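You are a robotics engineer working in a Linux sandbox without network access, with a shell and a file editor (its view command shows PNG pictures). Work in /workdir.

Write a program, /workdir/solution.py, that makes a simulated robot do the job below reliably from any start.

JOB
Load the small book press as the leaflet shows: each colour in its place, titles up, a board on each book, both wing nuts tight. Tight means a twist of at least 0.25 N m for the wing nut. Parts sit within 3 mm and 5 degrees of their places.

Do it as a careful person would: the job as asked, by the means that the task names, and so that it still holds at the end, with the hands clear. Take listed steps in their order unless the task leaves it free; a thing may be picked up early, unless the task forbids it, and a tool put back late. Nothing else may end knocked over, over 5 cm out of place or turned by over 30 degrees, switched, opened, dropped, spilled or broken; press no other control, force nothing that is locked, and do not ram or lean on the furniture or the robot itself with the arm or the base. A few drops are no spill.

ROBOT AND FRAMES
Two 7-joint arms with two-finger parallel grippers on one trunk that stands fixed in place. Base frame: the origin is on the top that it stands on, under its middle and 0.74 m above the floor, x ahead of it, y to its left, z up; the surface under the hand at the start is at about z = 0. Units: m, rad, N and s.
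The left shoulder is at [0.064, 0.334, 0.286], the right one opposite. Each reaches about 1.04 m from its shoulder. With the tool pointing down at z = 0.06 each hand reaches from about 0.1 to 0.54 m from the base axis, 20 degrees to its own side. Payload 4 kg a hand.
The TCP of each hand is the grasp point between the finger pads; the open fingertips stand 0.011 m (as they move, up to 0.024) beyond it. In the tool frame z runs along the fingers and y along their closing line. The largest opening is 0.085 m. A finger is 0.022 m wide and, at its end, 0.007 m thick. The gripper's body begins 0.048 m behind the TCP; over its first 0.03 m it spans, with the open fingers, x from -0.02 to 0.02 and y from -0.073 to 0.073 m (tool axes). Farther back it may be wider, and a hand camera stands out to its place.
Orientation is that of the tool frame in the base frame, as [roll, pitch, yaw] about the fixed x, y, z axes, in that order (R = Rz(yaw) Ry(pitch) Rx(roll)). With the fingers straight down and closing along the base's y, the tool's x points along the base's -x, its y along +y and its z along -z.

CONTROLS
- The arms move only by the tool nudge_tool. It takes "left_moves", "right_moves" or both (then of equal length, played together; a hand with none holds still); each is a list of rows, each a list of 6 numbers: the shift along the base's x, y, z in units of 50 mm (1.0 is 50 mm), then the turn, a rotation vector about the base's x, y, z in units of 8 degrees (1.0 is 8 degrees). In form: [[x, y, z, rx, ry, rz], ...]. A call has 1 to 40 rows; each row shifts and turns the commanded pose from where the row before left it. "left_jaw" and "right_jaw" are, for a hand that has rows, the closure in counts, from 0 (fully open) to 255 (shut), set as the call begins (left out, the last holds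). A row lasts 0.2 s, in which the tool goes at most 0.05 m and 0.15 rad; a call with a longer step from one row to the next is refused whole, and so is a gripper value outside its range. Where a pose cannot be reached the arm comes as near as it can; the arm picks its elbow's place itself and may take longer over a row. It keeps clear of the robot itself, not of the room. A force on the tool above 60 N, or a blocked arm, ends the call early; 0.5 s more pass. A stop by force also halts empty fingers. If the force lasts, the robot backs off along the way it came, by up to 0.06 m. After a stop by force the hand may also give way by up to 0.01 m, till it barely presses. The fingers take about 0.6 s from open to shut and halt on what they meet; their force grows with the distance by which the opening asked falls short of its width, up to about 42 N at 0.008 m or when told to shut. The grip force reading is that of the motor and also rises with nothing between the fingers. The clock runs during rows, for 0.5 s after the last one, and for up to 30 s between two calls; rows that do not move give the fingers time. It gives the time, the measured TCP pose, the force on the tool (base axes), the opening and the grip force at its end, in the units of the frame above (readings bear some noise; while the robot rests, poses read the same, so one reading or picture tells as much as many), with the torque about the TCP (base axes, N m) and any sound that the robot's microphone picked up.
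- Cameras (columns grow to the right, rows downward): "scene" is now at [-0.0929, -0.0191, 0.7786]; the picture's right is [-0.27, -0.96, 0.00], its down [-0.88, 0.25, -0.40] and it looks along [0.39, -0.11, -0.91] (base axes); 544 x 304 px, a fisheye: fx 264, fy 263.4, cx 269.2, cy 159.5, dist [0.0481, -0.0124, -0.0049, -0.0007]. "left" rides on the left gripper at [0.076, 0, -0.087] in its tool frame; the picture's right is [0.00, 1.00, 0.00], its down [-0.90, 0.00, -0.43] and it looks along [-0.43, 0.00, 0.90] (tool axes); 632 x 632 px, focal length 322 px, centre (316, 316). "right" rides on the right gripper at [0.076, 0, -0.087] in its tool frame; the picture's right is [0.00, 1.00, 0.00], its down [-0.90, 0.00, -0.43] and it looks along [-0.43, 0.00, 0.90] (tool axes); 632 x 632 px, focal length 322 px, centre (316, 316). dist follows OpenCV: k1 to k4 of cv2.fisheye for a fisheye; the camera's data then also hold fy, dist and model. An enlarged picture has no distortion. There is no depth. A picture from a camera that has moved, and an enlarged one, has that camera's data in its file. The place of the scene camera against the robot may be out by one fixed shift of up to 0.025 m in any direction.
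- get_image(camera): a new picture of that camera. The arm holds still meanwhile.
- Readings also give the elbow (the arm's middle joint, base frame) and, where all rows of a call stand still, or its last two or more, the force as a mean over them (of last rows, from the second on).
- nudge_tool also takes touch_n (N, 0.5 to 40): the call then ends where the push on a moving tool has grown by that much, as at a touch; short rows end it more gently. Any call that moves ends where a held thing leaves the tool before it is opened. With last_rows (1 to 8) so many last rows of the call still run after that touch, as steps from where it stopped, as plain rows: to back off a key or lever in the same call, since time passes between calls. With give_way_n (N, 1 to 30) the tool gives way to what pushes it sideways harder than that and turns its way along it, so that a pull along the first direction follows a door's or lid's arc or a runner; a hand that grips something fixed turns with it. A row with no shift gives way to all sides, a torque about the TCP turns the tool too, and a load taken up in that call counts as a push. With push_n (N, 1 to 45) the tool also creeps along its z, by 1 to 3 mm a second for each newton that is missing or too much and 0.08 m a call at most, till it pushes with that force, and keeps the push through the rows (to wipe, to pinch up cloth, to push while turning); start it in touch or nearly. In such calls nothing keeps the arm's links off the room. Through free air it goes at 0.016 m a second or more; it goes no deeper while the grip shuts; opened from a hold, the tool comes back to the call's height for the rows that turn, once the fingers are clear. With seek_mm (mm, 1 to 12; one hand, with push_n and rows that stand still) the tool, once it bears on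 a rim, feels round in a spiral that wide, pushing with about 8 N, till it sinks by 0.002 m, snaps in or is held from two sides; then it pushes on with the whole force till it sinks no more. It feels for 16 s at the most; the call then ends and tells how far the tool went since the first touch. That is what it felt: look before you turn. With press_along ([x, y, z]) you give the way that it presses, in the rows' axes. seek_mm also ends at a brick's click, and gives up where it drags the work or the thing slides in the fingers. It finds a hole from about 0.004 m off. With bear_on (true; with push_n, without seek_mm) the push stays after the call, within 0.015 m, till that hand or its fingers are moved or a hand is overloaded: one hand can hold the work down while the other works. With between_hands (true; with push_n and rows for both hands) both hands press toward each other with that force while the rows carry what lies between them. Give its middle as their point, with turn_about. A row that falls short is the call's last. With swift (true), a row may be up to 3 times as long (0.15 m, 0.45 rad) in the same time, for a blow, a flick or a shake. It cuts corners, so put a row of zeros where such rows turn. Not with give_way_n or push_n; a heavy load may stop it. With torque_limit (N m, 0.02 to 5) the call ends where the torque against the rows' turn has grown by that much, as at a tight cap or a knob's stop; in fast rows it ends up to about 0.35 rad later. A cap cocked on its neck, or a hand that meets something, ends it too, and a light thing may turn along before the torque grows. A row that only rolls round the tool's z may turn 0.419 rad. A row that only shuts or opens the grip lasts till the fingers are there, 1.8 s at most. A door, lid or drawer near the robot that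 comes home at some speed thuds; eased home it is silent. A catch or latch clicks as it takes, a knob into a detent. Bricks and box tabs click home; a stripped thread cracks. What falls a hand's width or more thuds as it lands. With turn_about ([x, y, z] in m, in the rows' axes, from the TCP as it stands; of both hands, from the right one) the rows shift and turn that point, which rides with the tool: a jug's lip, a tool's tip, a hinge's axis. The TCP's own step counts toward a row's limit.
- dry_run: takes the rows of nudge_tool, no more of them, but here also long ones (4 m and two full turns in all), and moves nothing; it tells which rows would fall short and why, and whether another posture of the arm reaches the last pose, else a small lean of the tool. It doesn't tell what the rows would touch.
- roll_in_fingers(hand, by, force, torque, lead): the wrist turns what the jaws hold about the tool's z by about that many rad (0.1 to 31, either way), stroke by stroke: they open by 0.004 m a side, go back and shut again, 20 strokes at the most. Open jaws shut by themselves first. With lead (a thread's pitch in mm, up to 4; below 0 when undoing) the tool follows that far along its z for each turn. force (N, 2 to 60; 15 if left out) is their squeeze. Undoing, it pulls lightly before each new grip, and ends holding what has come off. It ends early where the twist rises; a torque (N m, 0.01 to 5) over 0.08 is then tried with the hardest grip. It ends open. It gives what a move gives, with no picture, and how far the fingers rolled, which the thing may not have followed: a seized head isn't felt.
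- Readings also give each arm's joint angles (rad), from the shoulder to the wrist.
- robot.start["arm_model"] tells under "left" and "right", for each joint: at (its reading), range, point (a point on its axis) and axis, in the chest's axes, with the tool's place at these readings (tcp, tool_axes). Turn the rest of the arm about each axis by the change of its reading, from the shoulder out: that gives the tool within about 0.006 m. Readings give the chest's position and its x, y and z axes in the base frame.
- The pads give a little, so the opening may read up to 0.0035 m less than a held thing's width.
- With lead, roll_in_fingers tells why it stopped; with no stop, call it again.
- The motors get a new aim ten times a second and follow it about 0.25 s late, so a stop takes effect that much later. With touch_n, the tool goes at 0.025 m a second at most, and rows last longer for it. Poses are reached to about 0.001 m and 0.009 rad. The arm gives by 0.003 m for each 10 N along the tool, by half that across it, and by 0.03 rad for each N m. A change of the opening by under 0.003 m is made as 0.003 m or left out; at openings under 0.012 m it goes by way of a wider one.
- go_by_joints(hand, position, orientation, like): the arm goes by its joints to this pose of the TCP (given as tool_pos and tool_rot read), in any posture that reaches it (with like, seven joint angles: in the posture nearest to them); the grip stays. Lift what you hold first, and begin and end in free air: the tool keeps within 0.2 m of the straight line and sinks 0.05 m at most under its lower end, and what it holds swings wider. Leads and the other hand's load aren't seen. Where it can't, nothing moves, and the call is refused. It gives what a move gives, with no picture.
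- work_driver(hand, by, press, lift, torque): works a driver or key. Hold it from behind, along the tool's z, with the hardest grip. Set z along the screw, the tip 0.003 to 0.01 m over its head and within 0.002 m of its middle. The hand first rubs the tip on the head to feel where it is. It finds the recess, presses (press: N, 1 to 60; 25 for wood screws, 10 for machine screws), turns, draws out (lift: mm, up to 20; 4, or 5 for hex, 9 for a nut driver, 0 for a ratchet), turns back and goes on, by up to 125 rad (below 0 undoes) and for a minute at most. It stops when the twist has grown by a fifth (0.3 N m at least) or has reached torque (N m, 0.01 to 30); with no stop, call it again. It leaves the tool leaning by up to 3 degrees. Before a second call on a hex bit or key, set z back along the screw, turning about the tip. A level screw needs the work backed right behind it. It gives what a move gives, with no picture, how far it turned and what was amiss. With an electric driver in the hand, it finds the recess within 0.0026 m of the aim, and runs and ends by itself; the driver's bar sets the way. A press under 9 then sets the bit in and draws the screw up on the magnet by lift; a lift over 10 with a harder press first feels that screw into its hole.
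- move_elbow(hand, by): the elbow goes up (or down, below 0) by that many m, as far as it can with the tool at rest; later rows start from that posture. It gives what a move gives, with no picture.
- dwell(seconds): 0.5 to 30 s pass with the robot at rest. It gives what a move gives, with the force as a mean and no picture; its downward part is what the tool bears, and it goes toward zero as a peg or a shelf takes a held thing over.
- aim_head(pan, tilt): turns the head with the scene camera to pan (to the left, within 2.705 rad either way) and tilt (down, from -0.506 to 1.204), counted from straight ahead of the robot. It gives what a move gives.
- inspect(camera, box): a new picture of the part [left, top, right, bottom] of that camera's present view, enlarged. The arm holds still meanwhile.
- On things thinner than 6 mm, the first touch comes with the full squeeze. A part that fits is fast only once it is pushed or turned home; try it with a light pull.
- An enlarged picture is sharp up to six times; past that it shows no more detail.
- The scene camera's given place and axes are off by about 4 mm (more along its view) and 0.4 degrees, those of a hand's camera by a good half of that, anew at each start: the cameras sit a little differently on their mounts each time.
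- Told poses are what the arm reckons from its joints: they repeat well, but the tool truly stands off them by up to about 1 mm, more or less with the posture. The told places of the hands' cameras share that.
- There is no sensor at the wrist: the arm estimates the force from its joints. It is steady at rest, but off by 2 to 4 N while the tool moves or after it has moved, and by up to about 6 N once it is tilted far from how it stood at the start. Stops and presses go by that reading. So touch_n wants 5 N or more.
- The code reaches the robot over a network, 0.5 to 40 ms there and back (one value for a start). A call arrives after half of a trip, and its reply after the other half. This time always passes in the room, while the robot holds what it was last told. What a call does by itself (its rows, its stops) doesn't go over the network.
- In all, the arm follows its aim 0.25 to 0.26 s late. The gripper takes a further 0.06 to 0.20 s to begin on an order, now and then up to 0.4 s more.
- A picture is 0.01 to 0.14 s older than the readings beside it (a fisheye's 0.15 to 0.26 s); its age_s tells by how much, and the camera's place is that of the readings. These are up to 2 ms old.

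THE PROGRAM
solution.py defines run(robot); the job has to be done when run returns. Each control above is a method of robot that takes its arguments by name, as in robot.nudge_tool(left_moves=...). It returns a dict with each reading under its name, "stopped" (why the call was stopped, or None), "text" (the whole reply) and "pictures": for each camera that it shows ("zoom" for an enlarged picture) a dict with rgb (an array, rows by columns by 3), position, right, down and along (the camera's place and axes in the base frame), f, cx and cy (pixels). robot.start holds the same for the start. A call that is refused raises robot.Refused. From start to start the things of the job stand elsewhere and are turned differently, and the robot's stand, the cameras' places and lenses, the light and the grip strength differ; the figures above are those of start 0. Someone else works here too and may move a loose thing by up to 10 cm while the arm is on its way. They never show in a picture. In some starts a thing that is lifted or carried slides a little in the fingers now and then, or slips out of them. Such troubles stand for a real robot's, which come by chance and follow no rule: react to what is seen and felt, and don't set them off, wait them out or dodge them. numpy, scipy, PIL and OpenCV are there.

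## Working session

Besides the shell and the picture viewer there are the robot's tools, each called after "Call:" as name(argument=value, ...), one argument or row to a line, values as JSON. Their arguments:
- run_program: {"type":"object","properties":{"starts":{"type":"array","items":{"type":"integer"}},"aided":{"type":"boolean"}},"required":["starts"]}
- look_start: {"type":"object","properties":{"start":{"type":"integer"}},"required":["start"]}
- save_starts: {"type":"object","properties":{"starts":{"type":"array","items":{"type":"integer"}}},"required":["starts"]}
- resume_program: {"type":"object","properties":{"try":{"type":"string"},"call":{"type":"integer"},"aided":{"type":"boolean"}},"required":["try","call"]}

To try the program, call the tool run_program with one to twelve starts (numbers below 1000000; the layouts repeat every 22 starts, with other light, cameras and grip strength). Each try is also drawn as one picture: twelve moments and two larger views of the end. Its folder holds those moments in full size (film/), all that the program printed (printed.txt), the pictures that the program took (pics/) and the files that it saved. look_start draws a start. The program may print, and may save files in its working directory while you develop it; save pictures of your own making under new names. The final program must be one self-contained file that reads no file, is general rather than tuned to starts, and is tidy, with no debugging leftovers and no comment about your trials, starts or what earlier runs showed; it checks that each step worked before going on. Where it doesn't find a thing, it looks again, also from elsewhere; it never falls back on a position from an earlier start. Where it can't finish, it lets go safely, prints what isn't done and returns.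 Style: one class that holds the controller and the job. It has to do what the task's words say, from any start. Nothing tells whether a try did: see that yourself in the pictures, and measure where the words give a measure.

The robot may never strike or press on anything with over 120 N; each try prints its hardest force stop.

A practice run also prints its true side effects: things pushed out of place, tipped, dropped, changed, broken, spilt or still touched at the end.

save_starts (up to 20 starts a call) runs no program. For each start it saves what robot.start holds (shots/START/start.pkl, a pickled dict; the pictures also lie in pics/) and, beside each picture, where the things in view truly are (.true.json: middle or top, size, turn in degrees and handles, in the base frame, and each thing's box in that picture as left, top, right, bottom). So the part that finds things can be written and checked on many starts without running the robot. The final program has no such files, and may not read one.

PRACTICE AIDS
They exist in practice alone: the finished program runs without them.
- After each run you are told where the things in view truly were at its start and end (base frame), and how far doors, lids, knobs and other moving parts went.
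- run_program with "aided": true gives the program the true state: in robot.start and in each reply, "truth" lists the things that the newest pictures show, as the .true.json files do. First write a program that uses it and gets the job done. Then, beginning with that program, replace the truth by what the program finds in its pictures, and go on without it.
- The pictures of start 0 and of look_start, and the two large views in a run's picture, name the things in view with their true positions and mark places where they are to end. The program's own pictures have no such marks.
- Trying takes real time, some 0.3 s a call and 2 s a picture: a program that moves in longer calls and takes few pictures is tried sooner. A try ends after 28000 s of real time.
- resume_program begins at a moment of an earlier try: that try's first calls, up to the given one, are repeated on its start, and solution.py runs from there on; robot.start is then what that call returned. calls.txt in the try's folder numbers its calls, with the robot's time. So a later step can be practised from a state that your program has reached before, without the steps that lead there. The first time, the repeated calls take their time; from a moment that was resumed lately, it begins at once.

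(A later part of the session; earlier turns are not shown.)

```bash
cd /workdir && sed -n 290,595p src/e_job.py
```

```text
    def wanted(self, part, besides=()):
        """Whether a sighting could be one of the parts that are still unaccounted for."""
        return (self.missing(part.name) > sum(each.name == part.name for each in besides) and self.believable(part)
                and not any(overlap(part, each) for each in [*self.loose, *besides]))

    def survey(self, names):
        """Looks over both trays, and then closely at whatever may be a missing part."""
        guesses = []
        for hand in HANDS:
            self.park(hand)
        for hand in HANDS:
            view = self.look(hand)
            guesses += [SimpleNamespace(name=name, pose=pose, score=score, hand=hand) for name in names
                        for score, pose in search(view, part_stencil(name), TRAY_FLOOR, [0.35, view.camera[1, 3]],
                                                  [0.16, 0.25], 10 if name == "board" else 5)]
        parts = []
        for guess in sorted(guesses, key=lambda guess: -guess.score):
            if self.wanted(guess, [part for part in parts if part.merit > CERTAIN]):
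                view = self.look_at(guess.hand, guess.name, guess.pose)
                parts.append(measure_lying(view, guess.name, guess.pose, [0.005, 0.005, 0.002, 0.01, 0.01, 0.15], 3 * MM, CERTAIN))
        for part in sorted(parts, key=lambda part: -part.merit):
            if part.merit > SURE and part.support > 0.6 and self.wanted(part):
                self.loose.append(part)

    def hunt(self, name, point):
        """Looks from several sides for a part that may lie, lean or stand anyhow near a point."""
        point, half = np.clip(point[:2], *self.area), 0.12 if name == "beam" else 0.11
        self.last_hunt = point
        hand = self.hands_for(point)[0]
        views = self.orbit(hand, point, corners(half + 0.03, half + 0.03, 0.02, *point))
        tops = [box_of(pose, size)[:, 2].max() for pose, size in self.solids(hand, posts=False)
                if gaps(pose, size, np.r_[point, pose[2, 3]][None])[0] < half]
        floors = [TRAY_FLOOR] + list(np.unique(np.round(np.array(tops) / 0.008)) * 0.008)
        ways = [(rest, TRAY_FLOOR) for rest in RESTS[kind_of(name)][1:]] + [((0, 0), floor) for floor in floors]
        guesses = [guess for (rest, floor), view in product(ways, views)
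                   for guess in search(view, part_stencil(name, rest), floor, point, half, 6 if name == "board" else 2)]
        parts = []
        for _, pose in sorted(guesses, key=lambda guess: -guess[0]):
            guess = SimpleNamespace(name=name, pose=pose)
            if len(parts) < 60 and not any(part.merit > 0.7 and overlap(guess, part) for part in parts):
                parts.append(measure(views, name, pose, [0.01, 0.01, 0.01, 0.25, 0.25, 0.25], 7 * MM))
        checked = [part for part in self.loose if part.name == name]
        for part in sorted(parts, key=lambda part: -part.merit):
            if part.merit > SURE and self.missing(name) > 0 and self.believable(part) and not any(overlap(part, each) for each in checked):
                checked.append(part)
                views = self.orbit(hand, np.clip(part.pose[:2, 3], *self.area), box_of(part.pose, size_of(name) + 0.01), (1, -1))
                part = max((measure(views, name, part.pose @ turned(name, *turn), [0.005, 0.005, 0.005, 0.1, 0.1, 0.1], 3 * MM)
                            for turn in product((0, -9, 9), repeat=2)), key=lambda each: each.support)
                if part.support > CERTAIN and part.merit > SURE:  # it outranks older sightings in its place
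                    self.loose = [each for each in self.loose if not overlap(part, each)] + [part]
                    if self.beyond(box_of(part.pose, size_of(name))).max() > TRAY_MARGIN:
                        self.see_clutter(hand, part)

    def see_clutter(self, hand, part):
        """Notes what stands around a part that has strayed from its tray, so that the hand keeps off it."""
        middle, half = middle_of(part.name, part.pose)[:2], min(size_of(part.name).max() / 2 + 0.05, 0.13)
        views = self.orbit(hand, np.clip(middle, *self.area), corners(half, half, 0.02, *middle), aside=0.03)
        points = relief(views, middle, half)
        points = points[(points[:, 2] > TRAY_RIM) & (self.beyond(points) > TRAY_MARGIN)]
        for pose, size in self.solids(hand):
            points = points[gaps(pose, size, points) > 3 * MM]
        columns = np.linspace(points * [1, 1, 0], points, 12).reshape(-1, 3)
        self.clutter = np.unique(np.round(np.vstack([self.clutter, columns]) / (1.5 * MM)), axis=0) * 1.5 * MM

    def locate(self, name):
        """The loose parts of a name, the highest first; they are looked for if none is known."""
        if not any(part.name == name for part in self.loose):
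            self.survey([name])
        low, high = self.area
        points = low + np.array(list(product(np.linspace(0, 1, 3), np.linspace(0, 1, 6)))) * (high - low)
        for point in sorted(points, key=lambda point: np.linalg.norm(point - self.last_hunt)):
            if not any(part.name == name for part in self.loose):
                self.hunt(name, point)
        parts = [part for part in self.loose if part.name == name]
        if not parts:
            self.missed = []
            raise Failed(f"the {name} is nowhere to be seen")
        return sorted(parts, key=lambda part: -round(middle_of(name, part.pose)[2] / 0.006))

    # ------------------------------------------------------------ choosing a grip

    def hands_for(self, point):
        return sorted(HANDS, key=lambda hand: HANDS[hand] * (self.press[hand][1, 3] - point[1]))

    def solids(self, hand, but=None, posts=True):
        """The press, its load and the loose parts, as boxes with their poses."""
        press = self.press[hand]
        solids = [(press, BASE), (press @ frame(0, FENCE_Y, BASE[2]), FENCE)]
        solids += [(press @ frame(side * POST_X), np.array([7 * MM, 7 * MM, POST_TOP])) for side in (-1, 1) if posts]
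        solids += [(press @ place, size_of(name)) for name, place in self.loaded]
        return solids + [(part.pose, size_of(part.name)) for part in without(self.loose, but)]

    def obstacles(self, hand, but=None):
        return np.vstack([cloud(pose, size) for pose, size in self.solids(hand, but)] + [self.clutter])

    def covered(self, name, pose):
        """Whether a loose part lies on a part in this pose."""
        size = size_of(name)
        return any(middle_of(each.name, each.pose)[2] > middle_of(name, pose)[2] + 4 * MM
                   and gaps(raised(pose, 6 * MM), size, cloud(each.pose, size_of(each.name))).min() < -1 * MM
                   for each in self.loose)

    def effort(self, hand, tool):
        """What a pose costs the arm, and for reaching out to the other hand or to where other things may stand."""
        cost, axis = strain(hand, tool), carry(tool, [[0, 0, 0], [0, 0, -WRIST_BACK]])
        if cost >= NO_WAY or min(HANDS[hand] * (axis[:, 1] - self.berth(other_than(hand))[1, 3])) < HAND_ROOM:
            return 2 * NO_WAY
        points = carry(tool, hand_corners(OPEN)).reshape(-1, 3)
        excess = (self.beyond(points) - np.minimum(0.07 + 0.7 * points[:, 2], 0.17)).max()
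        return cost + strain(hand, overhead(tool)) + max(0, excess) / 0.015

    def plan(self, hand, part, goals, exact):
        """Chooses a grip on a part and one of the goals for it, which come with their costs."""
        if self.covered(part.name, part.pose):
            return None
        points = self.obstacles(hand, part)
        goals = [goal for goal in goals if exact or gaps(goal[0], size_of(part.name), points).min() > 4 * MM]
        options = []
        for grip in grips(kind_of(part.name)):
            take = part.pose @ grip.pose
            cost = grip.awkward + self.effort(hand, take) if grip.exact or not exact else NO_WAY
            if cost < NO_WAY and not any(apart(take, each) < 0.045 and abs(take[:3, 1] @ each[:3, 1]) > 0.9 for each in self.blocked):
                cost += crowding(take, grip.width, floor_of(part.name, part.pose), points)
                options += [(cost + extra + self.effort(hand, goal @ grip.pose), grip, goal)
                            for goal, extra in goals if cost < NO_WAY]
        queue = [(cost, number, False) for number, (cost, _, _) in enumerate(options) if cost < NO_WAY]
        heapq.heapify(queue)
        refusals = 0
        while queue and queue[0][0] < NO_WAY and refusals < 12:
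            cost, number, complete = heapq.heappop(queue)
            _, grip, goal = options[number]
            if not complete:
                cost += crowding(goal @ grip.pose, grip.width, floor_of(part.name, goal), points)
                heapq.heappush(queue, (cost, number, True))
                continue
            self.make_room(hand)
            if self.reaches(hand, part.pose @ grip.pose, goal @ grip.pose):
                return SimpleNamespace(hand=hand, part=part, grip=grip, goal=goal)
            refusals += 1
        return None

    # ------------------------------------------------------------ taking a part

    def confirm(self, hand, part, least):
        """Measures a part from close by, and forgets it if it is not there."""
        view = self.look_at(hand, part.name, part.pose)
        found = measure_lying(view, part.name, part.pose, [0.005, 0.005, 0.001, 0.007, 0.007, 0.1], 4 * MM, least)
        if found.support < least:
            self.loose, self.missed = without(self.loose, part), self.missed + [part]
            raise Failed(f"the {part.name} is not where it was seen")
        change = inv(part.pose) @ found.pose
        part.pose = level(found.pose) if tilt_of(found.pose) < 1.5 * DEG else found.pose
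        return change

    def take(self, plan):
        """Grips a part and tells where it is in the tool's frame, or nothing if it needs a new plan."""
        hand, part, grip = plan.hand, plan.part, plan.grip
        opening = min(grip.width + 10 * MM, OPEN)
        self.errand = errand_of(hand, part.name, opening, grip.width)
        self.blocked.append(part.pose @ grip.pose)  # unless the hand gets there
        self.travel(hand, raised(self.blocked[-1], LOOK_HEIGHT), opening)
        self.blocked.pop()
        if angle_of(self.confirm(hand, part, CERTAIN)) > 12 * DEG:
            self.errand = None
            return None
        goal = part.pose @ grip.pose
        self.move(hand, raised(goal, LOOK_HEIGHT))
        short = self.lower(hand, goal, 4 * MM)
        if np.linalg.norm(self.confirm(hand, part, SURE)[:3, 3]) > 4 * MM:
            raise Failed(f"the {part.name} has shifted")
        if short > 1.5 * MM:  # a finger stands on something, such as a tray's rim
            growth = fingertip(grip.width) - fingertip(opening)
            if short + growth > size_of(part.name)[2] - TIP_RISE[kind_of(part.name)] - 2.5 * MM:
                self.blocked.append(goal)
                raise Failed(f"the fingers met something beside the {part.name}")
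            self.move(hand, raised(self.tool(hand), growth))
        self.jaws(hand, grip.width - 10 * MM)
        self.loose = without(self.loose, part)
        if not self.holds(hand, grip.width):
            self.blocked += [goal] * (short > 1.5 * MM)
            raise Failed(f"the {part.name} is not in the fingers")
        self.errand.origin = self.tool(hand)
        held = inv(self.tool(hand)) @ part.pose
        return frame(y=-carry(held @ grip.pose, [0, 0, fingertip(grip.width)])[1]) @ held

    def in_hand(self, hand, view, name, held):
        """Measures where a held part is in the tool's frame; it may have slid or swung."""
        tool, closing = self.tool(hand), np.abs(held[1, :2])
        freedom = np.r_[0.005 - 0.002 * closing, 0.002, 0.012 + 0.04 * closing, {"nut": 0.1, "collar": 1e-6}.get(name, 0.03)]
        found = best_fit([view], name, [tool @ slip for slip in slips_of(held, self.width(hand))], freedom, 3 * MM)
        if found.support < SURE:
            raise Failed(f"the {name} does not show in the fingers")
        hide(view, box_of(found.pose, size_of(name)))
        return inv(tool) @ found.pose

    def put_down(self, hand, goal):
        """Lays what a hand holds on the table or in a tray, and draws the fingers out along their length."""
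        self.travel(hand, raised(goal, 0.05))
        self.lower(hand, raised(goal, -3 * MM), 2 * MM)
        self.errand.origin = None
        self.jaws(hand, self.errand.opening)
        self.move(hand, self.aim[hand] @ frame(z=-0.025), stride=5 * MM)

    def free_spots(self, hand, part, rests):
        """Poses in which a part could be laid down, with their costs."""
        spots = [spot for spot, room in self.spots if np.all(room[:2] > size_of(part.name)[:2] - 5 * MM)
                 and all(apart(spot, each.pose) > 0.035 for each in without(self.loose, part))]
        spots.sort(key=lambda spot: apart(spot, part.pose))
        for spot, rest, yaw in product(spots[:3], rests, range(0, 360, 30)):
            pose = level(spot) @ frame(yaw=yaw * DEG) @ resting(part.name, *rest)
            outward = pose[:2, 3] - SHOULDER[:2] * [1, HANDS[hand]]
            facing_arm = abs(pose[:2, 2] @ outward) / np.linalg.norm(outward)
            changed = apart(pose, part.pose) > 0.02 or angle_of(inv(pose) @ part.pose) > 20 * DEG
            if changed and self.beyond(box_of(pose, size_of(part.name))).max() < TRAY_MARGIN:
                yield pose, 3 * apart(spot, part.pose) + 0.5 * (yaw % 180 != 0) + 2 * facing_arm

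    def rearrange(self, part):
        """Moves a part to a free spot and lays it right side up, or as near to that as the wrist can
        turn it in one go. Tells whether there was a way."""
        flat = [(0, 0)] + [(180, 0)] * (kind_of(part.name) not in ("book", "nut"))
        choices = [flat]
        for lean in (35, 45, 90):
            turns = [(lean, 0), (-lean, 0)] + [(0, lean), (0, -lean)] * (kind_of(part.name) in SLABS)
            if tilt_of(part.pose) > (lean + 15) * DEG:
                choices.append([(roll + over, pitch) for roll, pitch in turns for over, _ in flat])
        for rests, hand in product(choices, self.hands_for(part.pose[:2, 3])):
            if plan := self.plan(hand, part, list(self.free_spots(hand, part, rests)), exact=False):
                if (held := self.take(plan)) is not None:
                    self.put_down(hand, plan.goal @ inv(held))
                return True
        return False

    def make_way(self, part):
        """Does something about a part that cannot be loaded as it lies, or about what is in its way."""
        size = size_of(part.name)
        near = [each for each in without(self.loose, part)
                if gaps(part.pose, size, cloud(each.pose, size_of(each.name))).min() < 0.04]
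        near.sort(key=lambda each: apart(each.pose, part.pose))
        if not any(self.rearrange(each) for each in [part] + near):
            self.blocked = []
            raise Failed(f"there is no way to grip the {part.name}")

    # ------------------------------------------------------------ putting it in its place

    def stack(self, hand, name, held, place):
        """Lays a book or a board on its stack."""
        self.travel(hand, overhead(self.press[hand] @ place @ inv(held)))
        view = self.look(hand)
        held = self.in_hand(hand, view, name, held)
        target = self.see_press(hand, [view]) @ place
        if crowding(target @ inv(held), self.errand.width, floor_of(name, target) - 2 * MM, self.obstacles(hand)) >= NO_WAY:
            raise Failed(f"the {name} has slid too far in the fingers")
        self.descend(hand, raised(target @ inv(held), 6 * MM))
        view = past_fence(self.look(hand, box_of(self.tool(hand) @ held, size_of(name))), self.press[hand])
        held = self.in_hand(hand, view, name, held)
        goal = target @ inv(held)
        self.move(hand, raised(goal, 3 * MM))
        for tries_left in (3, 2, 1, 0):
            self.lower(hand, raised(self.aim[hand], goal[2, 3] - self.tool(hand)[2, 3] - 1.5 * MM))
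            miss = (self.tool(hand) @ held - target)[:3, 3]
            if np.hypot(*miss[:2]) < 0.8 * MM or not tries_left:
                break
            self.nudge(hand, [[0, 0, 3.5 * MM, 0, 0, 0], [*-0.8 * miss[:2], 0, 0, 0, 0], [0] * 6])
        if miss[2] > 2.5 * MM or not self.holds(hand, self.errand.width):
            raise Failed(f"the {name} did not come down on its stack")

    def sight_post(self, hand, name, held, top):
        """Holds a part beside the posts, and measures it and the tip of a post in one picture."""
        aside = frame(0, 0.035, -0.012) if name == "beam" else frame(-0.04, 0, -0.012)
        self.travel(hand, self.press[hand] @ top @ inv(held) @ aside)
        press, side = self.press[hand], np.sign(top[0, 3])
        if name == "beam":
            view = self.look(hand)
            held = self.in_hand(hand, view, name, held)
            press = self.see_press(hand, [view])
            side = np.sign(carry(inv(press), view.camera[:3, 3])[0])
        tip, part = press @ frame(side * POST_X, 0, POST_TOP - 0.015), box_of(self.tool(hand) @ held, size_of(name))
        if name == "beam":
            view = self.look(hand, box_of(tip, np.array([0.06, 0.06, 0.015])))
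            hide(view, part)
        else:
            view = self.look(hand, np.vstack([box_of(tip, np.full(3, 0.015)), part]))
            held = self.in_hand(hand, view, name, held)
        found = fit([view], press, lambda eye: join(post_strokes(eye, side * POST_X, POST_TOP - 14 * MM)),
                    [0.003, 0.003, 0.0004, 1e-6, 1e-6, 1e-6], 2.5 * MM)
        if found.support < 0.4:
            raise Failed("the post is not where it was")
        return found.pose, held

    def thread(self, hand, name, held, place):
        """Lowers the beam, a collar or a nut over the posts as far as it slides; tells where it then is."""
        top = raised(place, POST_TOP - place[2, 3])
        for _ in range(3):
            press, held = self.sight_post(hand, name, held, top)
            goal = press @ top @ inv(held)
            self.move(hand, raised(goal, 8 * MM))
            holes = carry(held, [[side * POST_X * (name == "beam"), 0, 0] for side in (-1, 1)])
            self.settle(hand, raised(goal, 3 * MM), holes, 0.4 * MM)
            if self.lower(hand, raised(goal, -5.5 * MM)) < 2 * MM:
                break
        else:
            raise Failed(f"the {name} does not go over the post")
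        if name == "nut":
            depth = 11 * MM - self.lower(hand, raised(goal, -11 * MM), force=6)
            return raised(press @ top, -depth)
```

```bash
cd /workdir && cat src/d_find.py
```

```text
# ---------------------------------------------------------------- the parts' shapes

def kind_of(name):
    return "book" if name in BOOKS else name


def size_of(name):
    return SIZE[kind_of(name)]


def box_of(pose, size):
    """The corners of a box that stands on a pose."""
    return carry(pose, np.vstack([corners(*size[:2] / 2, z) for z in (0, size[2])]))


def cloud(pose, size, pitch=4 * MM):
    """Points that fill a box which stands on a pose."""
    steps = [np.linspace(0, side, int(side / pitch) + 2) for side in size]
    return carry(pose, np.stack(np.meshgrid(*steps), -1).reshape(-1, 3) - [*size[:2] / 2, 0])


def gaps(pose, size, points):
    """How far points lie outside a box that stands on a pose; below 0 inside it."""
    return (np.abs(carry(inv(pose), points) - [0, 0, size[2] / 2]) - size / 2).max(1)


def middle_of(name, pose):
    return carry(pose, [0, 0, size_of(name)[2] / 2])


def floor_of(name, pose):
    """The height of a part's lowest point."""
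    size = size_of(name)
    if name == "collar":
        points = np.vstack([arc(size[0] / 2, z)[:, :3] for z in (0, size[2])])
    elif name == "nut":
        points = np.vstack([arc(HUB_RADIUS + 1 * MM, z)[:, :3] for z in (0, HUB_HEIGHT)] + wing_rims(2 * WING_HALF))
    else:
        points = box_of(np.eye(4), size)
    return carry(pose, points)[:, 2].min()


def turned(name, roll, pitch=0, yaw=0):
    """A turn of a part about its middle, given in degrees."""
    middle, turn = frame(z=size_of(name)[2] / 2), np.eye(4)
    turn[:3, :3] = Rotation.from_euler("xyz", [roll, pitch, yaw], degrees=True).as_matrix()
    return middle @ turn @ inv(middle)


def resting(name, roll, pitch):
    """A part's pose when it rests so turned on z = 0, with its middle over the origin."""
    pose = turned(name, roll, pitch)
    return raised(pose, -floor_of(name, pose))


def overlap(a, b):
    """Whether two parts that were seen would fill the same space."""
    size = size_of(a.name)
    core = cloud(a.pose @ frame(z=0.3 * size[2]), size * [0.7, 0.7, 0.4], 6 * MM)
    return gaps(b.pose, size_of(b.name), core).min() < 0


def places():
    """The parts in the order of loading, each with its place in the press's frame."""
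    z = BASE[2]
    for layer in LAYERS:
        yield from ((name, frame(side * STACK_X, 0, z)) for name, side in zip(layer, (-1, 1)))
        z += size_of(layer[0])[2]
    yield "beam", frame(z=z)
    z += SIZE["beam"][2]
    for name in ("collar", "nut"):
        yield from ((name, frame(side * POST_X, 0, z)) for side in (-1, 1))
        z += SIZE[name][2]


# ---------------------------------------------------------------- their edges, as an eye sees them

def slab_model(kind):
    size = SIZE[kind]
    half, middle = size / 2 - 0.12 * MM, np.array([0, 0, size[2] / 2])

    def model(eye):
        toward = eye - middle

        def shows(axis, sign):
            return (sign * toward[axis] - half[axis]) * np.delete(size, axis).min() > 0.5 * MM * np.linalg.norm(toward)

        strokes = []
        for (along, a, b), sign_a, sign_b in product(((0, 1, 2), (1, 0, 2), (2, 0, 1)), (-1, 1), (-1, 1)):
            if (shows(a, sign_a) or shows(b, sign_b)) and (along < 2 or abs(toward[2]) < np.hypot(*toward[:2])):
                ends = np.zeros((2, 3))
                ends[:, along], ends[:, a], ends[:, b] = (-1, 1), sign_a, sign_b
                strokes.append(stroke(*(middle + ends * half), pitch=3 * MM if kind == "beam" else 1.5 * MM))
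        if kind == "beam":
            strokes += [arc(4.85 * MM, size[2] * (toward[2] > 0), x=x) for x in (-POST_X, POST_X)]
        return join(strokes)
    return model


def cover_model(eye):
    """A book's front cover with its printed border."""
    z = SIZE["book"][2]
    return join(outline(corners(20.15 * MM, 30.65 * MM, z, x=1.45 * MM), LINE, 1 * MM)
                + outline(corners(25.85 * MM, 35.8 * MM, z - 0.2 * MM), STEP, 2.5 * MM))


def flanks(radius, low, high, eye, x=0.0):
    toward = np.arctan2(eye[1], eye[0] - x)
    aside = radius * np.array([-np.sin(toward), np.cos(toward), 0])
    return [stroke([x, 0, low] + k * aside, [x, 0, high] + k * aside, pitch=2 * MM) for k in (-1, 1)]


def drum_strokes(radius, bore, height, eye):
    near, far = (height, 0) if eye[2] > height / 2 else (0, height)
    toward = np.arctan2(eye[1], eye[0])
    strokes = [arc(radius, near), arc(bore, near, n=32), arc(radius, far, start=toward - 1, span=2, n=18)]
    return strokes + flanks(radius, 0, height, eye) * int(abs(eye[2]) < np.hypot(*eye[:2]))


def collar_model(eye):
    return join(drum_strokes(SIZE["collar"][0] / 2, 4.5 * MM, SIZE["collar"][2], eye))


def wing_rims(half=WING_HALF):
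    return [np.c_[side * WING[:, 0], np.full(len(WING), face * half), WING[:, 1]]
            for side in (-1, 1) for face in (-1, 1)]


def nut_model(eye):
    hub = join(drum_strokes(HUB_RADIUS, 4.3 * MM, HUB_HEIGHT, eye))
    hub = hub[(np.abs(hub[:, 1]) > 3.5 * MM) | (np.abs(hub[:, 0]) < 7 * MM) | (hub[:, 2] < 3 * MM)]
    wings = join([stroke(a, b, pitch=1.2 * MM) for rim in wing_rims() for a, b in zip(rim, rim[1:])
                  if a[1] * (eye[1] - a[1]) > 0 or np.cross(b - a, [0, a[0], 0]) @ (eye - a) > 0])
    wings[:, 7] += hub[:, 7].max() + 1
    boxes = [([x - 5 * MM, -2 * MM, 10 * MM], [x + 5 * MM, 2 * MM, 22 * MM]) for x in (-16 * MM, 16 * MM)]
    return unhidden(np.vstack([hub, wings]), eye, boxes)


def post_strokes(eye, x, low):
    """A post's two flanks from the height low up, and its tip."""
    toward = np.arctan2(eye[1], eye[0] - x)
    strokes = [arc(TIP_RADIUS, POST_TOP, x=x, n=24),
               arc(POST_RADIUS, POST_TOP - 2 * MM, x=x, start=toward + 1.3, span=2 * np.pi - 2.6, n=20)]
    if np.hypot(eye[1], eye[0] - x) > 3 * POST_RADIUS:
        strokes += flanks(POST_RADIUS - 0.1 * MM, low, POST_TOP - 3 * MM, eye, x)
    return strokes


def rounded_strokes(size, eye, rounding, y=0.0, z=0.0):
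    """The silhouette of a box with rounded edges: for each side its top edge, or its foot if that shows."""
    half = size[:2] / 2 - 0.4 * rounding
    top = outline(corners(*half, z + size[2] - 0.4 * rounding, y=y), pitch=2.5 * MM)
    foot = outline(corners(*half, z + 0.4 * rounding, y=y), pitch=2.5 * MM)
    facing = np.array([y - eye[1], eye[0], eye[1] - y, -eye[0]]) - half[[1, 0, 1, 0]]
    shown = facing * size[2] / max(eye[2] - z, 0.01) > 0.5 * MM
    return [low if shows else high for high, low, shows in zip(top, foot, shown)]


def patch_strokes(x):
    return outline(corners(*PATCH / 2, BASE[2] + 0.2 * MM, x=x), LIGHT)


def fence_box():
    return ([-FENCE[0] / 2, FENCE_Y - FENCE[1] / 2, BASE[2]],
            [FENCE[0] / 2, FENCE_Y + FENCE[1] / 2, BASE[2] + FENCE[2]])


def patches_model(eye):
    return unhidden(join(patch_strokes(-STACK_X) + patch_strokes(STACK_X)), eye, [fence_box()])


def press_model(loaded):
    """The press's edges that show beside the parts loaded into it."""
    boxes = [(box.min(0), box.max(0)) for box in (box_of(place, size_of(name)) for name, place in loaded)]

    def model(eye):
        strokes = rounded_strokes(BASE, eye, 1.5 * MM) + rounded_strokes(FENCE, eye, 0.8 * MM, FENCE_Y, BASE[2])
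        for side in (-1, 1):
            strokes += post_strokes(eye, side * POST_X, BASE[2] + 10 * MM)
            if not any(low[0] < side * STACK_X < high[0] for low, high in boxes):
                strokes += patch_strokes(side * STACK_X)
        return unhidden(join(strokes), eye, boxes + [fence_box()])
    return model


def unhidden(rows, eye, boxes):
    """The rows of a model that none of the boxes hides from the eye."""
    ray = eye - rows[:, :3]
    ray[np.abs(ray) < 1e-9] = 1e-9
    keep = np.ones(len(rows), bool)
    for low, high in boxes:
        a, b = (np.add(low, 0.5 * MM) - rows[:, :3]) / ray, (np.add(high, -0.5 * MM) - rows[:, :3]) / ray
        keep &= np.maximum(np.minimum(a, b).max(1), 0) >= np.maximum(a, b).min(1)
    return rows[keep]


MODELS = {"book": slab_model("book"), "board": slab_model("board"), "beam": slab_model("beam"),
          "collar": collar_model, "nut": nut_model}


# ---------------------------------------------------------------- searching a picture

def grid(xs, ys, z):
    return np.array([[x, y, z] for x in xs for y in ys])


def colour_points(name):
    """Points of a part at which its colour shows."""
    x, y, z = size_of(name)
    if name == "collar":
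        return arc(8.5 * MM, z / 2, n=8)[:, :3]
    if name == "nut":
        return np.vstack([arc(7.5 * MM, 8 * MM, n=6)[:, :3], grid(np.array([-20, -17, -14, 14, 17, 20]) * MM, [0], 18 * MM)])
    return grid(np.linspace(-0.3, 0.3, 4) * x, np.linspace(-0.32, 0.32, 5) * y, z / 2)


def part_stencil(name, rest=(0, 0)):
    """What a search for a part looks for: its edges and colours, the poses to try, and how finely."""
    step, grain = {"beam": (3, 2), "collar": (15, 1), "nut": (12, 1.2)}.get(name, (6, 2))
    span = 360 if any(rest) else 1 if name == "collar" else 180
    return SimpleNamespace(model=MODELS[kind_of(name)], colours={name: colour_points(name)}, size=size_of(name),
                           poses=[frame(yaw=yaw * DEG) @ resting(name, *rest) for yaw in range(0, span, step)],
                           grain=grain * MM, flat=not any(rest))


def press_stencil(empty):
    top = BASE[2] + FENCE[2]
    edges = outline(corners(*BASE[:2] / 2, BASE[2]), pitch=20 * MM)
    edges += outline(corners(*FENCE[:2] / 2, top, y=FENCE_Y), pitch=15 * MM)[::2]
    edges += [edge[::8] for x in (-STACK_X, STACK_X) for edge in patch_strokes(x) if empty]
    colours = {"base": grid(np.array([-110, -85, 85, 110]) * MM, np.array([-45, -25, 25]) * MM, BASE[2]),
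               "fence": grid(np.linspace(-60, 60, 7) * MM, [FENCE_Y], top)}
    return SimpleNamespace(model=lambda eye: np.vstack(edges), colours=colours, size=BASE,
                           poses=[frame(yaw=yaw * DEG) for yaw in range(0, 360, 3)], grain=2.5 * MM, flat=True)


def tint(view, rgb):
    tone = np.log(rgb + 6.0)
    return np.stack([tone[..., 0] - tone[..., 1], tone[..., 2] - tone[..., 1]], -1) - view.cast


def likeness(tints, name):
    """From 0 to 1, how well tints match a named colour."""
    a, b, least, most = TINTS[name]
    own = np.array([a, b], np.float32)
    nearest = np.clip(tints @ own / (own @ own), least, most)[..., None] * own
    spread = 0.1 + 0.12 * np.linalg.norm(nearest, axis=-1)
    return 1 / (1 + (np.linalg.norm(tints - nearest, axis=-1) / spread) ** 4)


def colours_at(view, pose, points):
    """The picture's colours at points of a pose's frame, and which of them are in sight."""
    points = carry(inv(view.camera) @ pose, points)
    uv = pixels(view, points)
    return sample(view.image, uv.reshape(-1, uv.shape[-2], 2)).reshape(points.shape), in_sight(view, uv)


def search(view, stencil, floor, middle, half, most):
    """Likely poses of a thing that rests at the height floor within half of middle, with their scores."""
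    grain = stencil.grain
    pad = int(np.linalg.norm(stencil.size) / 2 / grain) + 4
    nx, ny = (2 * (np.asarray(half) / grain).astype(int) + 1) * np.ones(2, int)
    xs, ys = (middle[k] + (np.arange(n + 2 * pad) - pad - n // 2) * grain for k, n in enumerate((nx, ny)))
    eye = (view.camera[:3, 3] - [*middle[:2], floor]) * ([0, 0, 1] if stencil.flat else 1)
    soft = SimpleNamespace(**{**vars(view), "image": cv2.GaussianBlur(view.image, (0, 0), max(0.4 * grain * view.f / eye[2], 0.3))})
    sheet = np.dstack([*np.meshgrid(xs, ys), np.zeros((len(ys), len(xs)))])

    @lru_cache(None)
    def plan(layer):
        return colours_at(soft, frame(z=floor + layer * grain), sheet)

    @lru_cache(None)
    def contrasts(layer):
        rgb, seen = plan(layer)
        tone = cv2.GaussianBlur(np.log(rgb + 15.0), (0, 0), 0.8)
        gx, gy = (cv2.Sobel(tone, cv2.CV_32F, *d, scale=1 / 8) for d in ((1, 0), (0, 1)))
        xx, xy, yy = (gx * gx).mean(-1), (gx * gy).mean(-1), (gy * gy).mean(-1)
        power = [np.sqrt(np.abs(yy * np.cos(a) ** 2 - xy * np.sin(2 * a) + xx * np.sin(a) ** 2))
                 for a in np.arange(8, dtype=np.float32) * np.pi / 8]
        seen = cv2.erode(seen.astype(np.uint8), np.ones((5, 5), np.uint8)) > 0
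        return [np.where(seen, np.maximum(power[k] - 0.7 * power[k - 4], 0) / (power[k] + 0.03), 0.15) for k in range(8)]

    @lru_cache(None)
    def matches(layer, colour):
        rgb, seen = plan(layer)
        return np.where(seen, likeness(tint(view, rgb), colour), 0.3)

    def mean_of(chart, points):
        total = np.zeros((ny, nx), np.float32)
        for k, (i, j, layer) in enumerate(np.rint(points / grain).astype(int) + [pad, pad, 0]):
            total += chart(k, layer)[j:j + ny, i:i + nx]
        return total / len(points)

    best, best_pose = np.zeros((ny, nx), np.float32), np.zeros((ny, nx), int)
    for number, pose in enumerate(stencil.poses):
        rows = stencil.model(carry(inv(pose), eye))
        rows = rows[::len(rows) // 100 + 1]
        along = rows[:, 3:6] @ pose[:3, :3].T
        along = along - along[:, 2:] * eye / eye[2]
        bins = np.rint(np.arctan2(along[:, 1], along[:, 0]) * 8 / np.pi).astype(int) % 8
        score = mean_of(lambda k, layer: contrasts(layer)[bins[k]], carry(pose, rows[:, :3]))
        for colour, points in stencil.colours.items():
            score *= 0.15 + 0.85 * mean_of(lambda k, layer: matches(layer, colour), carry(pose, points))
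        best_pose[score > best] = number
        best = np.maximum(best, score)
    found = []
    while len(found) < most and best.max() > 0.12:
        j, i = np.unravel_index(np.argmax(best), best.shape)
        found.append((float(best[j, i]), frame(xs[i + pad], ys[j + pad], floor) @ stencil.poses[best_pose[j, i]]))
        cv2.circle(best, (int(i), int(j)), int(min(stencil.size[:2]) * 0.7 / grain), 0, -1)
    return found


def relief(views, middle, half):
    """Points on the edges of whatever stands within half of middle. An edge lies at the height at
    which the pictures, laid on a level plane, agree best."""
    steps = np.arange(-half, half, 0.6 * MM)
    sheet = grid(middle[0] + steps, middle[1] + steps, 0).reshape(len(steps), -1, 3)
    best, heights, crisp = np.zeros((3, len(steps), len(steps)))
    for z in np.arange(0, 0.1, 2.5 * MM):
        tones = []
        for rgb, seen in (colours_at(view, frame(z=z), sheet) for view in views):
            fine, coarse = (cv2.GaussianBlur(np.log(rgb + 20), (0, 0), blur) for blur in (1, 3))
            tones.append((fine - coarse) * seen[..., None])
        common = np.mean(tones, 0)
        shared, total = (cv2.GaussianBlur(each.mean(-1), (0, 0), 3) for each in (common ** 2, np.mean(np.square(tones), 0)))
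        agreement, slope = shared / (total + 0.008 ** 2), np.square(np.gradient(common, axis=(0, 1))).sum((0, 3))
        better = agreement > best
        best[better], heights[better], crisp[better] = agreement[better], z, (slope > cv2.blur(slope, (15, 15)))[better]
    return np.dstack([sheet[..., :2], heights])[(best > 0.8) & (crisp > 0)]


# ---------------------------------------------------------------- measuring a part

def facing(view, pose):
    """The cosine of the angle at which a camera sees a part's upper face."""
    eye = carry(inv(pose), view.camera[:3, 3])
    return eye[2] / np.linalg.norm(eye)


def lettering(views, pose):
    """How much fine print shows where a book's title belongs; NaN if no picture shows that band."""
    xs, ys = np.r_[-14:14:0.4] * MM, np.r_[6:20:0.4] * MM
    amounts = [np.nan]
    for view in views:
        rgb, seen = colours_at(view, pose, grid(xs, ys, SIZE["book"][2]).reshape(len(xs), len(ys), 3))
        if seen.all(1).mean() > 0.5 and facing(view, pose) > 0.3:
            tone = (40 * np.log(cv2.GaussianBlur(rgb, (0, 0), 0.7) + 20)).astype(np.uint8)
            strokes = cv2.absdiff(tone, cv2.medianBlur(tone, 11)).max(-1) / 40
            amounts.append(np.median(strokes[seen.all(1), 5:-5].max(1)))
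    return np.fmax.reduce(amounts)


def right_way_round(views, pose):
    """A book's pose, turned so that its title is where the pictures show it, and whether they do.
    The back cover is plain; what has print at both ends of a face is no book."""
    poses = [pose @ turned("book", roll, 0, yaw) for roll in (0, 180) for yaw in (0, 180)]
    amounts = np.array([lettering(views, each) for each in poses])
    best = int(np.argmax(np.nan_to_num(amounts)))
    if amounts[best] > PRINTED:
        if amounts[best ^ 1] > max(PRINTED, amounts[best] / 2.5):
            return None, False
        return poses[best], True
    return poses[2 * int(amounts[:2].max() <= PRINTED)], False


def colour_match(view, name, pose):
    """From 0 to 1, how well a part in this pose has its own colour, and a slab another one around it."""
    rgb, seen = colours_at(view, pose, colour_points(name))
    if seen.sum() < 3:
        return 0.0
    typical = np.median(rgb[seen], 0)
    own = float(likeness(tint(view, typical), name))
    if kind_of(name) not in SLABS:
        return own
    if own < 0.8 * max(likeness(tint(view, typical), other) for other in BOOKS + ("board",)):
        return 0.0
    around = box_of(inv(view.camera) @ pose @ frame(z=-3 * MM), size_of(name) + 6 * MM)
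    rim = cv2.convexHull(pixels(view, around).astype(np.float32))[:, 0]
    rgb = sample(view.image, np.linspace(rim, np.roll(rim, -1, 0), 12))
    return own * min(1, 2 * np.mean(np.abs(np.log((rgb + 10) / (typical + 10))).max(-1) > 0.15))


def overshoot(view, pose):
    """The share of a board's rim that has another colour than the rest, so that it is no part of it."""
    half, middle = SIZE["board"] / 2, middle_of("board", np.eye(4))
    edges = MODELS["board"](carry(inv(pose), view.camera[:3, 3]))[:, :3] - middle
    rgb, seen = colours_at(view, pose, np.vstack([np.clip(edges, inset - half, half - inset) + middle for inset in (1 * MM, 2 * MM)]))
    tints = tint(view, rgb[seen])
    return np.mean(np.clip(np.linalg.norm(tints - np.median(tints, 0), axis=1) / 0.1 - 1, 0, 1)) if seen.any() else 1.0


def best_fit(views, name, starts, freedom, reach):
    """Fits a part from one start after another, since an edge beside the right one can catch a fit.
    The first start is the likeliest, so its fit stands unless another one is clearly better."""
    fits = []
    for start in starts:
        found = fit(views, start, cover_model if name in BOOKS else MODELS[name], freedom, reach)
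        if name == "board":
            found.strength -= 1.5 * np.mean([overshoot(view, found.pose) for view in views])
        fits.append(found)
        if found.strength > FULL:
            break
    return max(fits, key=lambda each: each.strength + 0.07 * (each is fits[0]))


def shifts_of(pose, steps=(1, 3)):
    """A pose, and those that lie up to so many steps of a few millimetres beside it."""
    xs, ys = (sorted(range(n, -n - 1, -1), key=abs) for n in steps)
    return [pose @ frame(x * 4.5 * MM, y * 3 * MM) for x, y in product(xs, ys)]


def slips_of(held, width):
    """A held part's pose in the tool's frame, and those that it may have slid or swung to, the nearest first."""
    pivot = frame(z=fingertip(width) - 3 * MM)
    steps = sorted(product((0, -1, 1), (0, 1), range(-7, 8)), key=np.linalg.norm)
    return [pivot @ screw([3 * MM * x, 0, 3 * MM * z], [0, 0.04 * swing, 0]) @ inv(pivot) @ held for x, z, swing in steps]


def measure(views, name, pose, freedom, reach=4 * MM):
    """A part's pose from its edges, starting from a near one, with how sure it is from 0 to 1."""
    freedom = np.array(freedom) * [1, 1, 1, 1, 1, 1e-4 if name == "collar" else 1]
    part = fit(views, pose, MODELS[kind_of(name)], freedom, reach)
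    if name in BOOKS:
        pose, titled = right_way_round(views, part.pose)
        if pose is None:
            part.support = 0.0
        elif titled and min(facing(view, pose) for view in views) > 0.35:
            part = best_fit(views, name, shifts_of(pose), freedom, 2 * MM)
        else:
            part.pose = pose
    part.name = name
    part.merit = part.support * max(colour_match(view, name, part.pose) for view in views)
    return part


def measure_lying(view, name, pose, freedom, reach, least):
    """Measures a loose part, and in doubt from a little higher and lower too: one picture tells the height least well."""
    parts = []
    for rise in (0, 2 * MM, -2 * MM):
        parts.append(measure([view], name, raised(pose, rise), freedom, reach))
        if parts[-1].support >= least:
            break
    return max(parts, key=lambda part: part.support)


def nut_on_post(view, seat):
    """The pose of a nut on the post of a seat, if there is one. Its height follows from where the
    post's tip shows in its bore."""
    guesses = [pose @ frame(yaw=yaw * DEG) for rise in (0, 4 * MM) for yaw in (-10, 0, 10)
               for _, pose in search(view, part_stencil("nut"), seat[2, 3] + rise, seat[:2, 3], 6 * MM, 1)]
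    nuts = [measure([view], "nut", pose, [0.002, 0.002, 0.003, 0.002, 0.002, 0.2], 2 * MM) for pose in guesses]
    nut = max(nuts, key=lambda nut: nut.merit, default=None)
    if nut is None or nut.merit < 0.8 * SURE:
        return None
    hub, top = carry(nut.pose, [0, 0, HUB_HEIGHT]), seat[2, 3] + POST_TOP - NUT_SEAT
    ray = (view.camera[:3, 3] - hub) / (view.camera[2, 3] - hub[2])
    tips = [fit([view], frame(*(hub + ray * rise)[:2], top), lambda eye: join([arc(TIP_RADIUS, 0)]),
                [0.001, 0.001] + [1e-6] * 4, 0.7 * MM) for rise in np.arange(-4, 4.1, 0.5) * MM]
    tip = max(tips, key=lambda tip: tip.support)
    if tip.support > 0.7:
        hub = hub + ray * ((tip.pose[:2, 3] - hub[:2]) @ ray[:2]) / (ray[:2] @ ray[:2])
    return frame(*hub[:2], hub[2] - HUB_HEIGHT, yaw_of(nut.pose))
```

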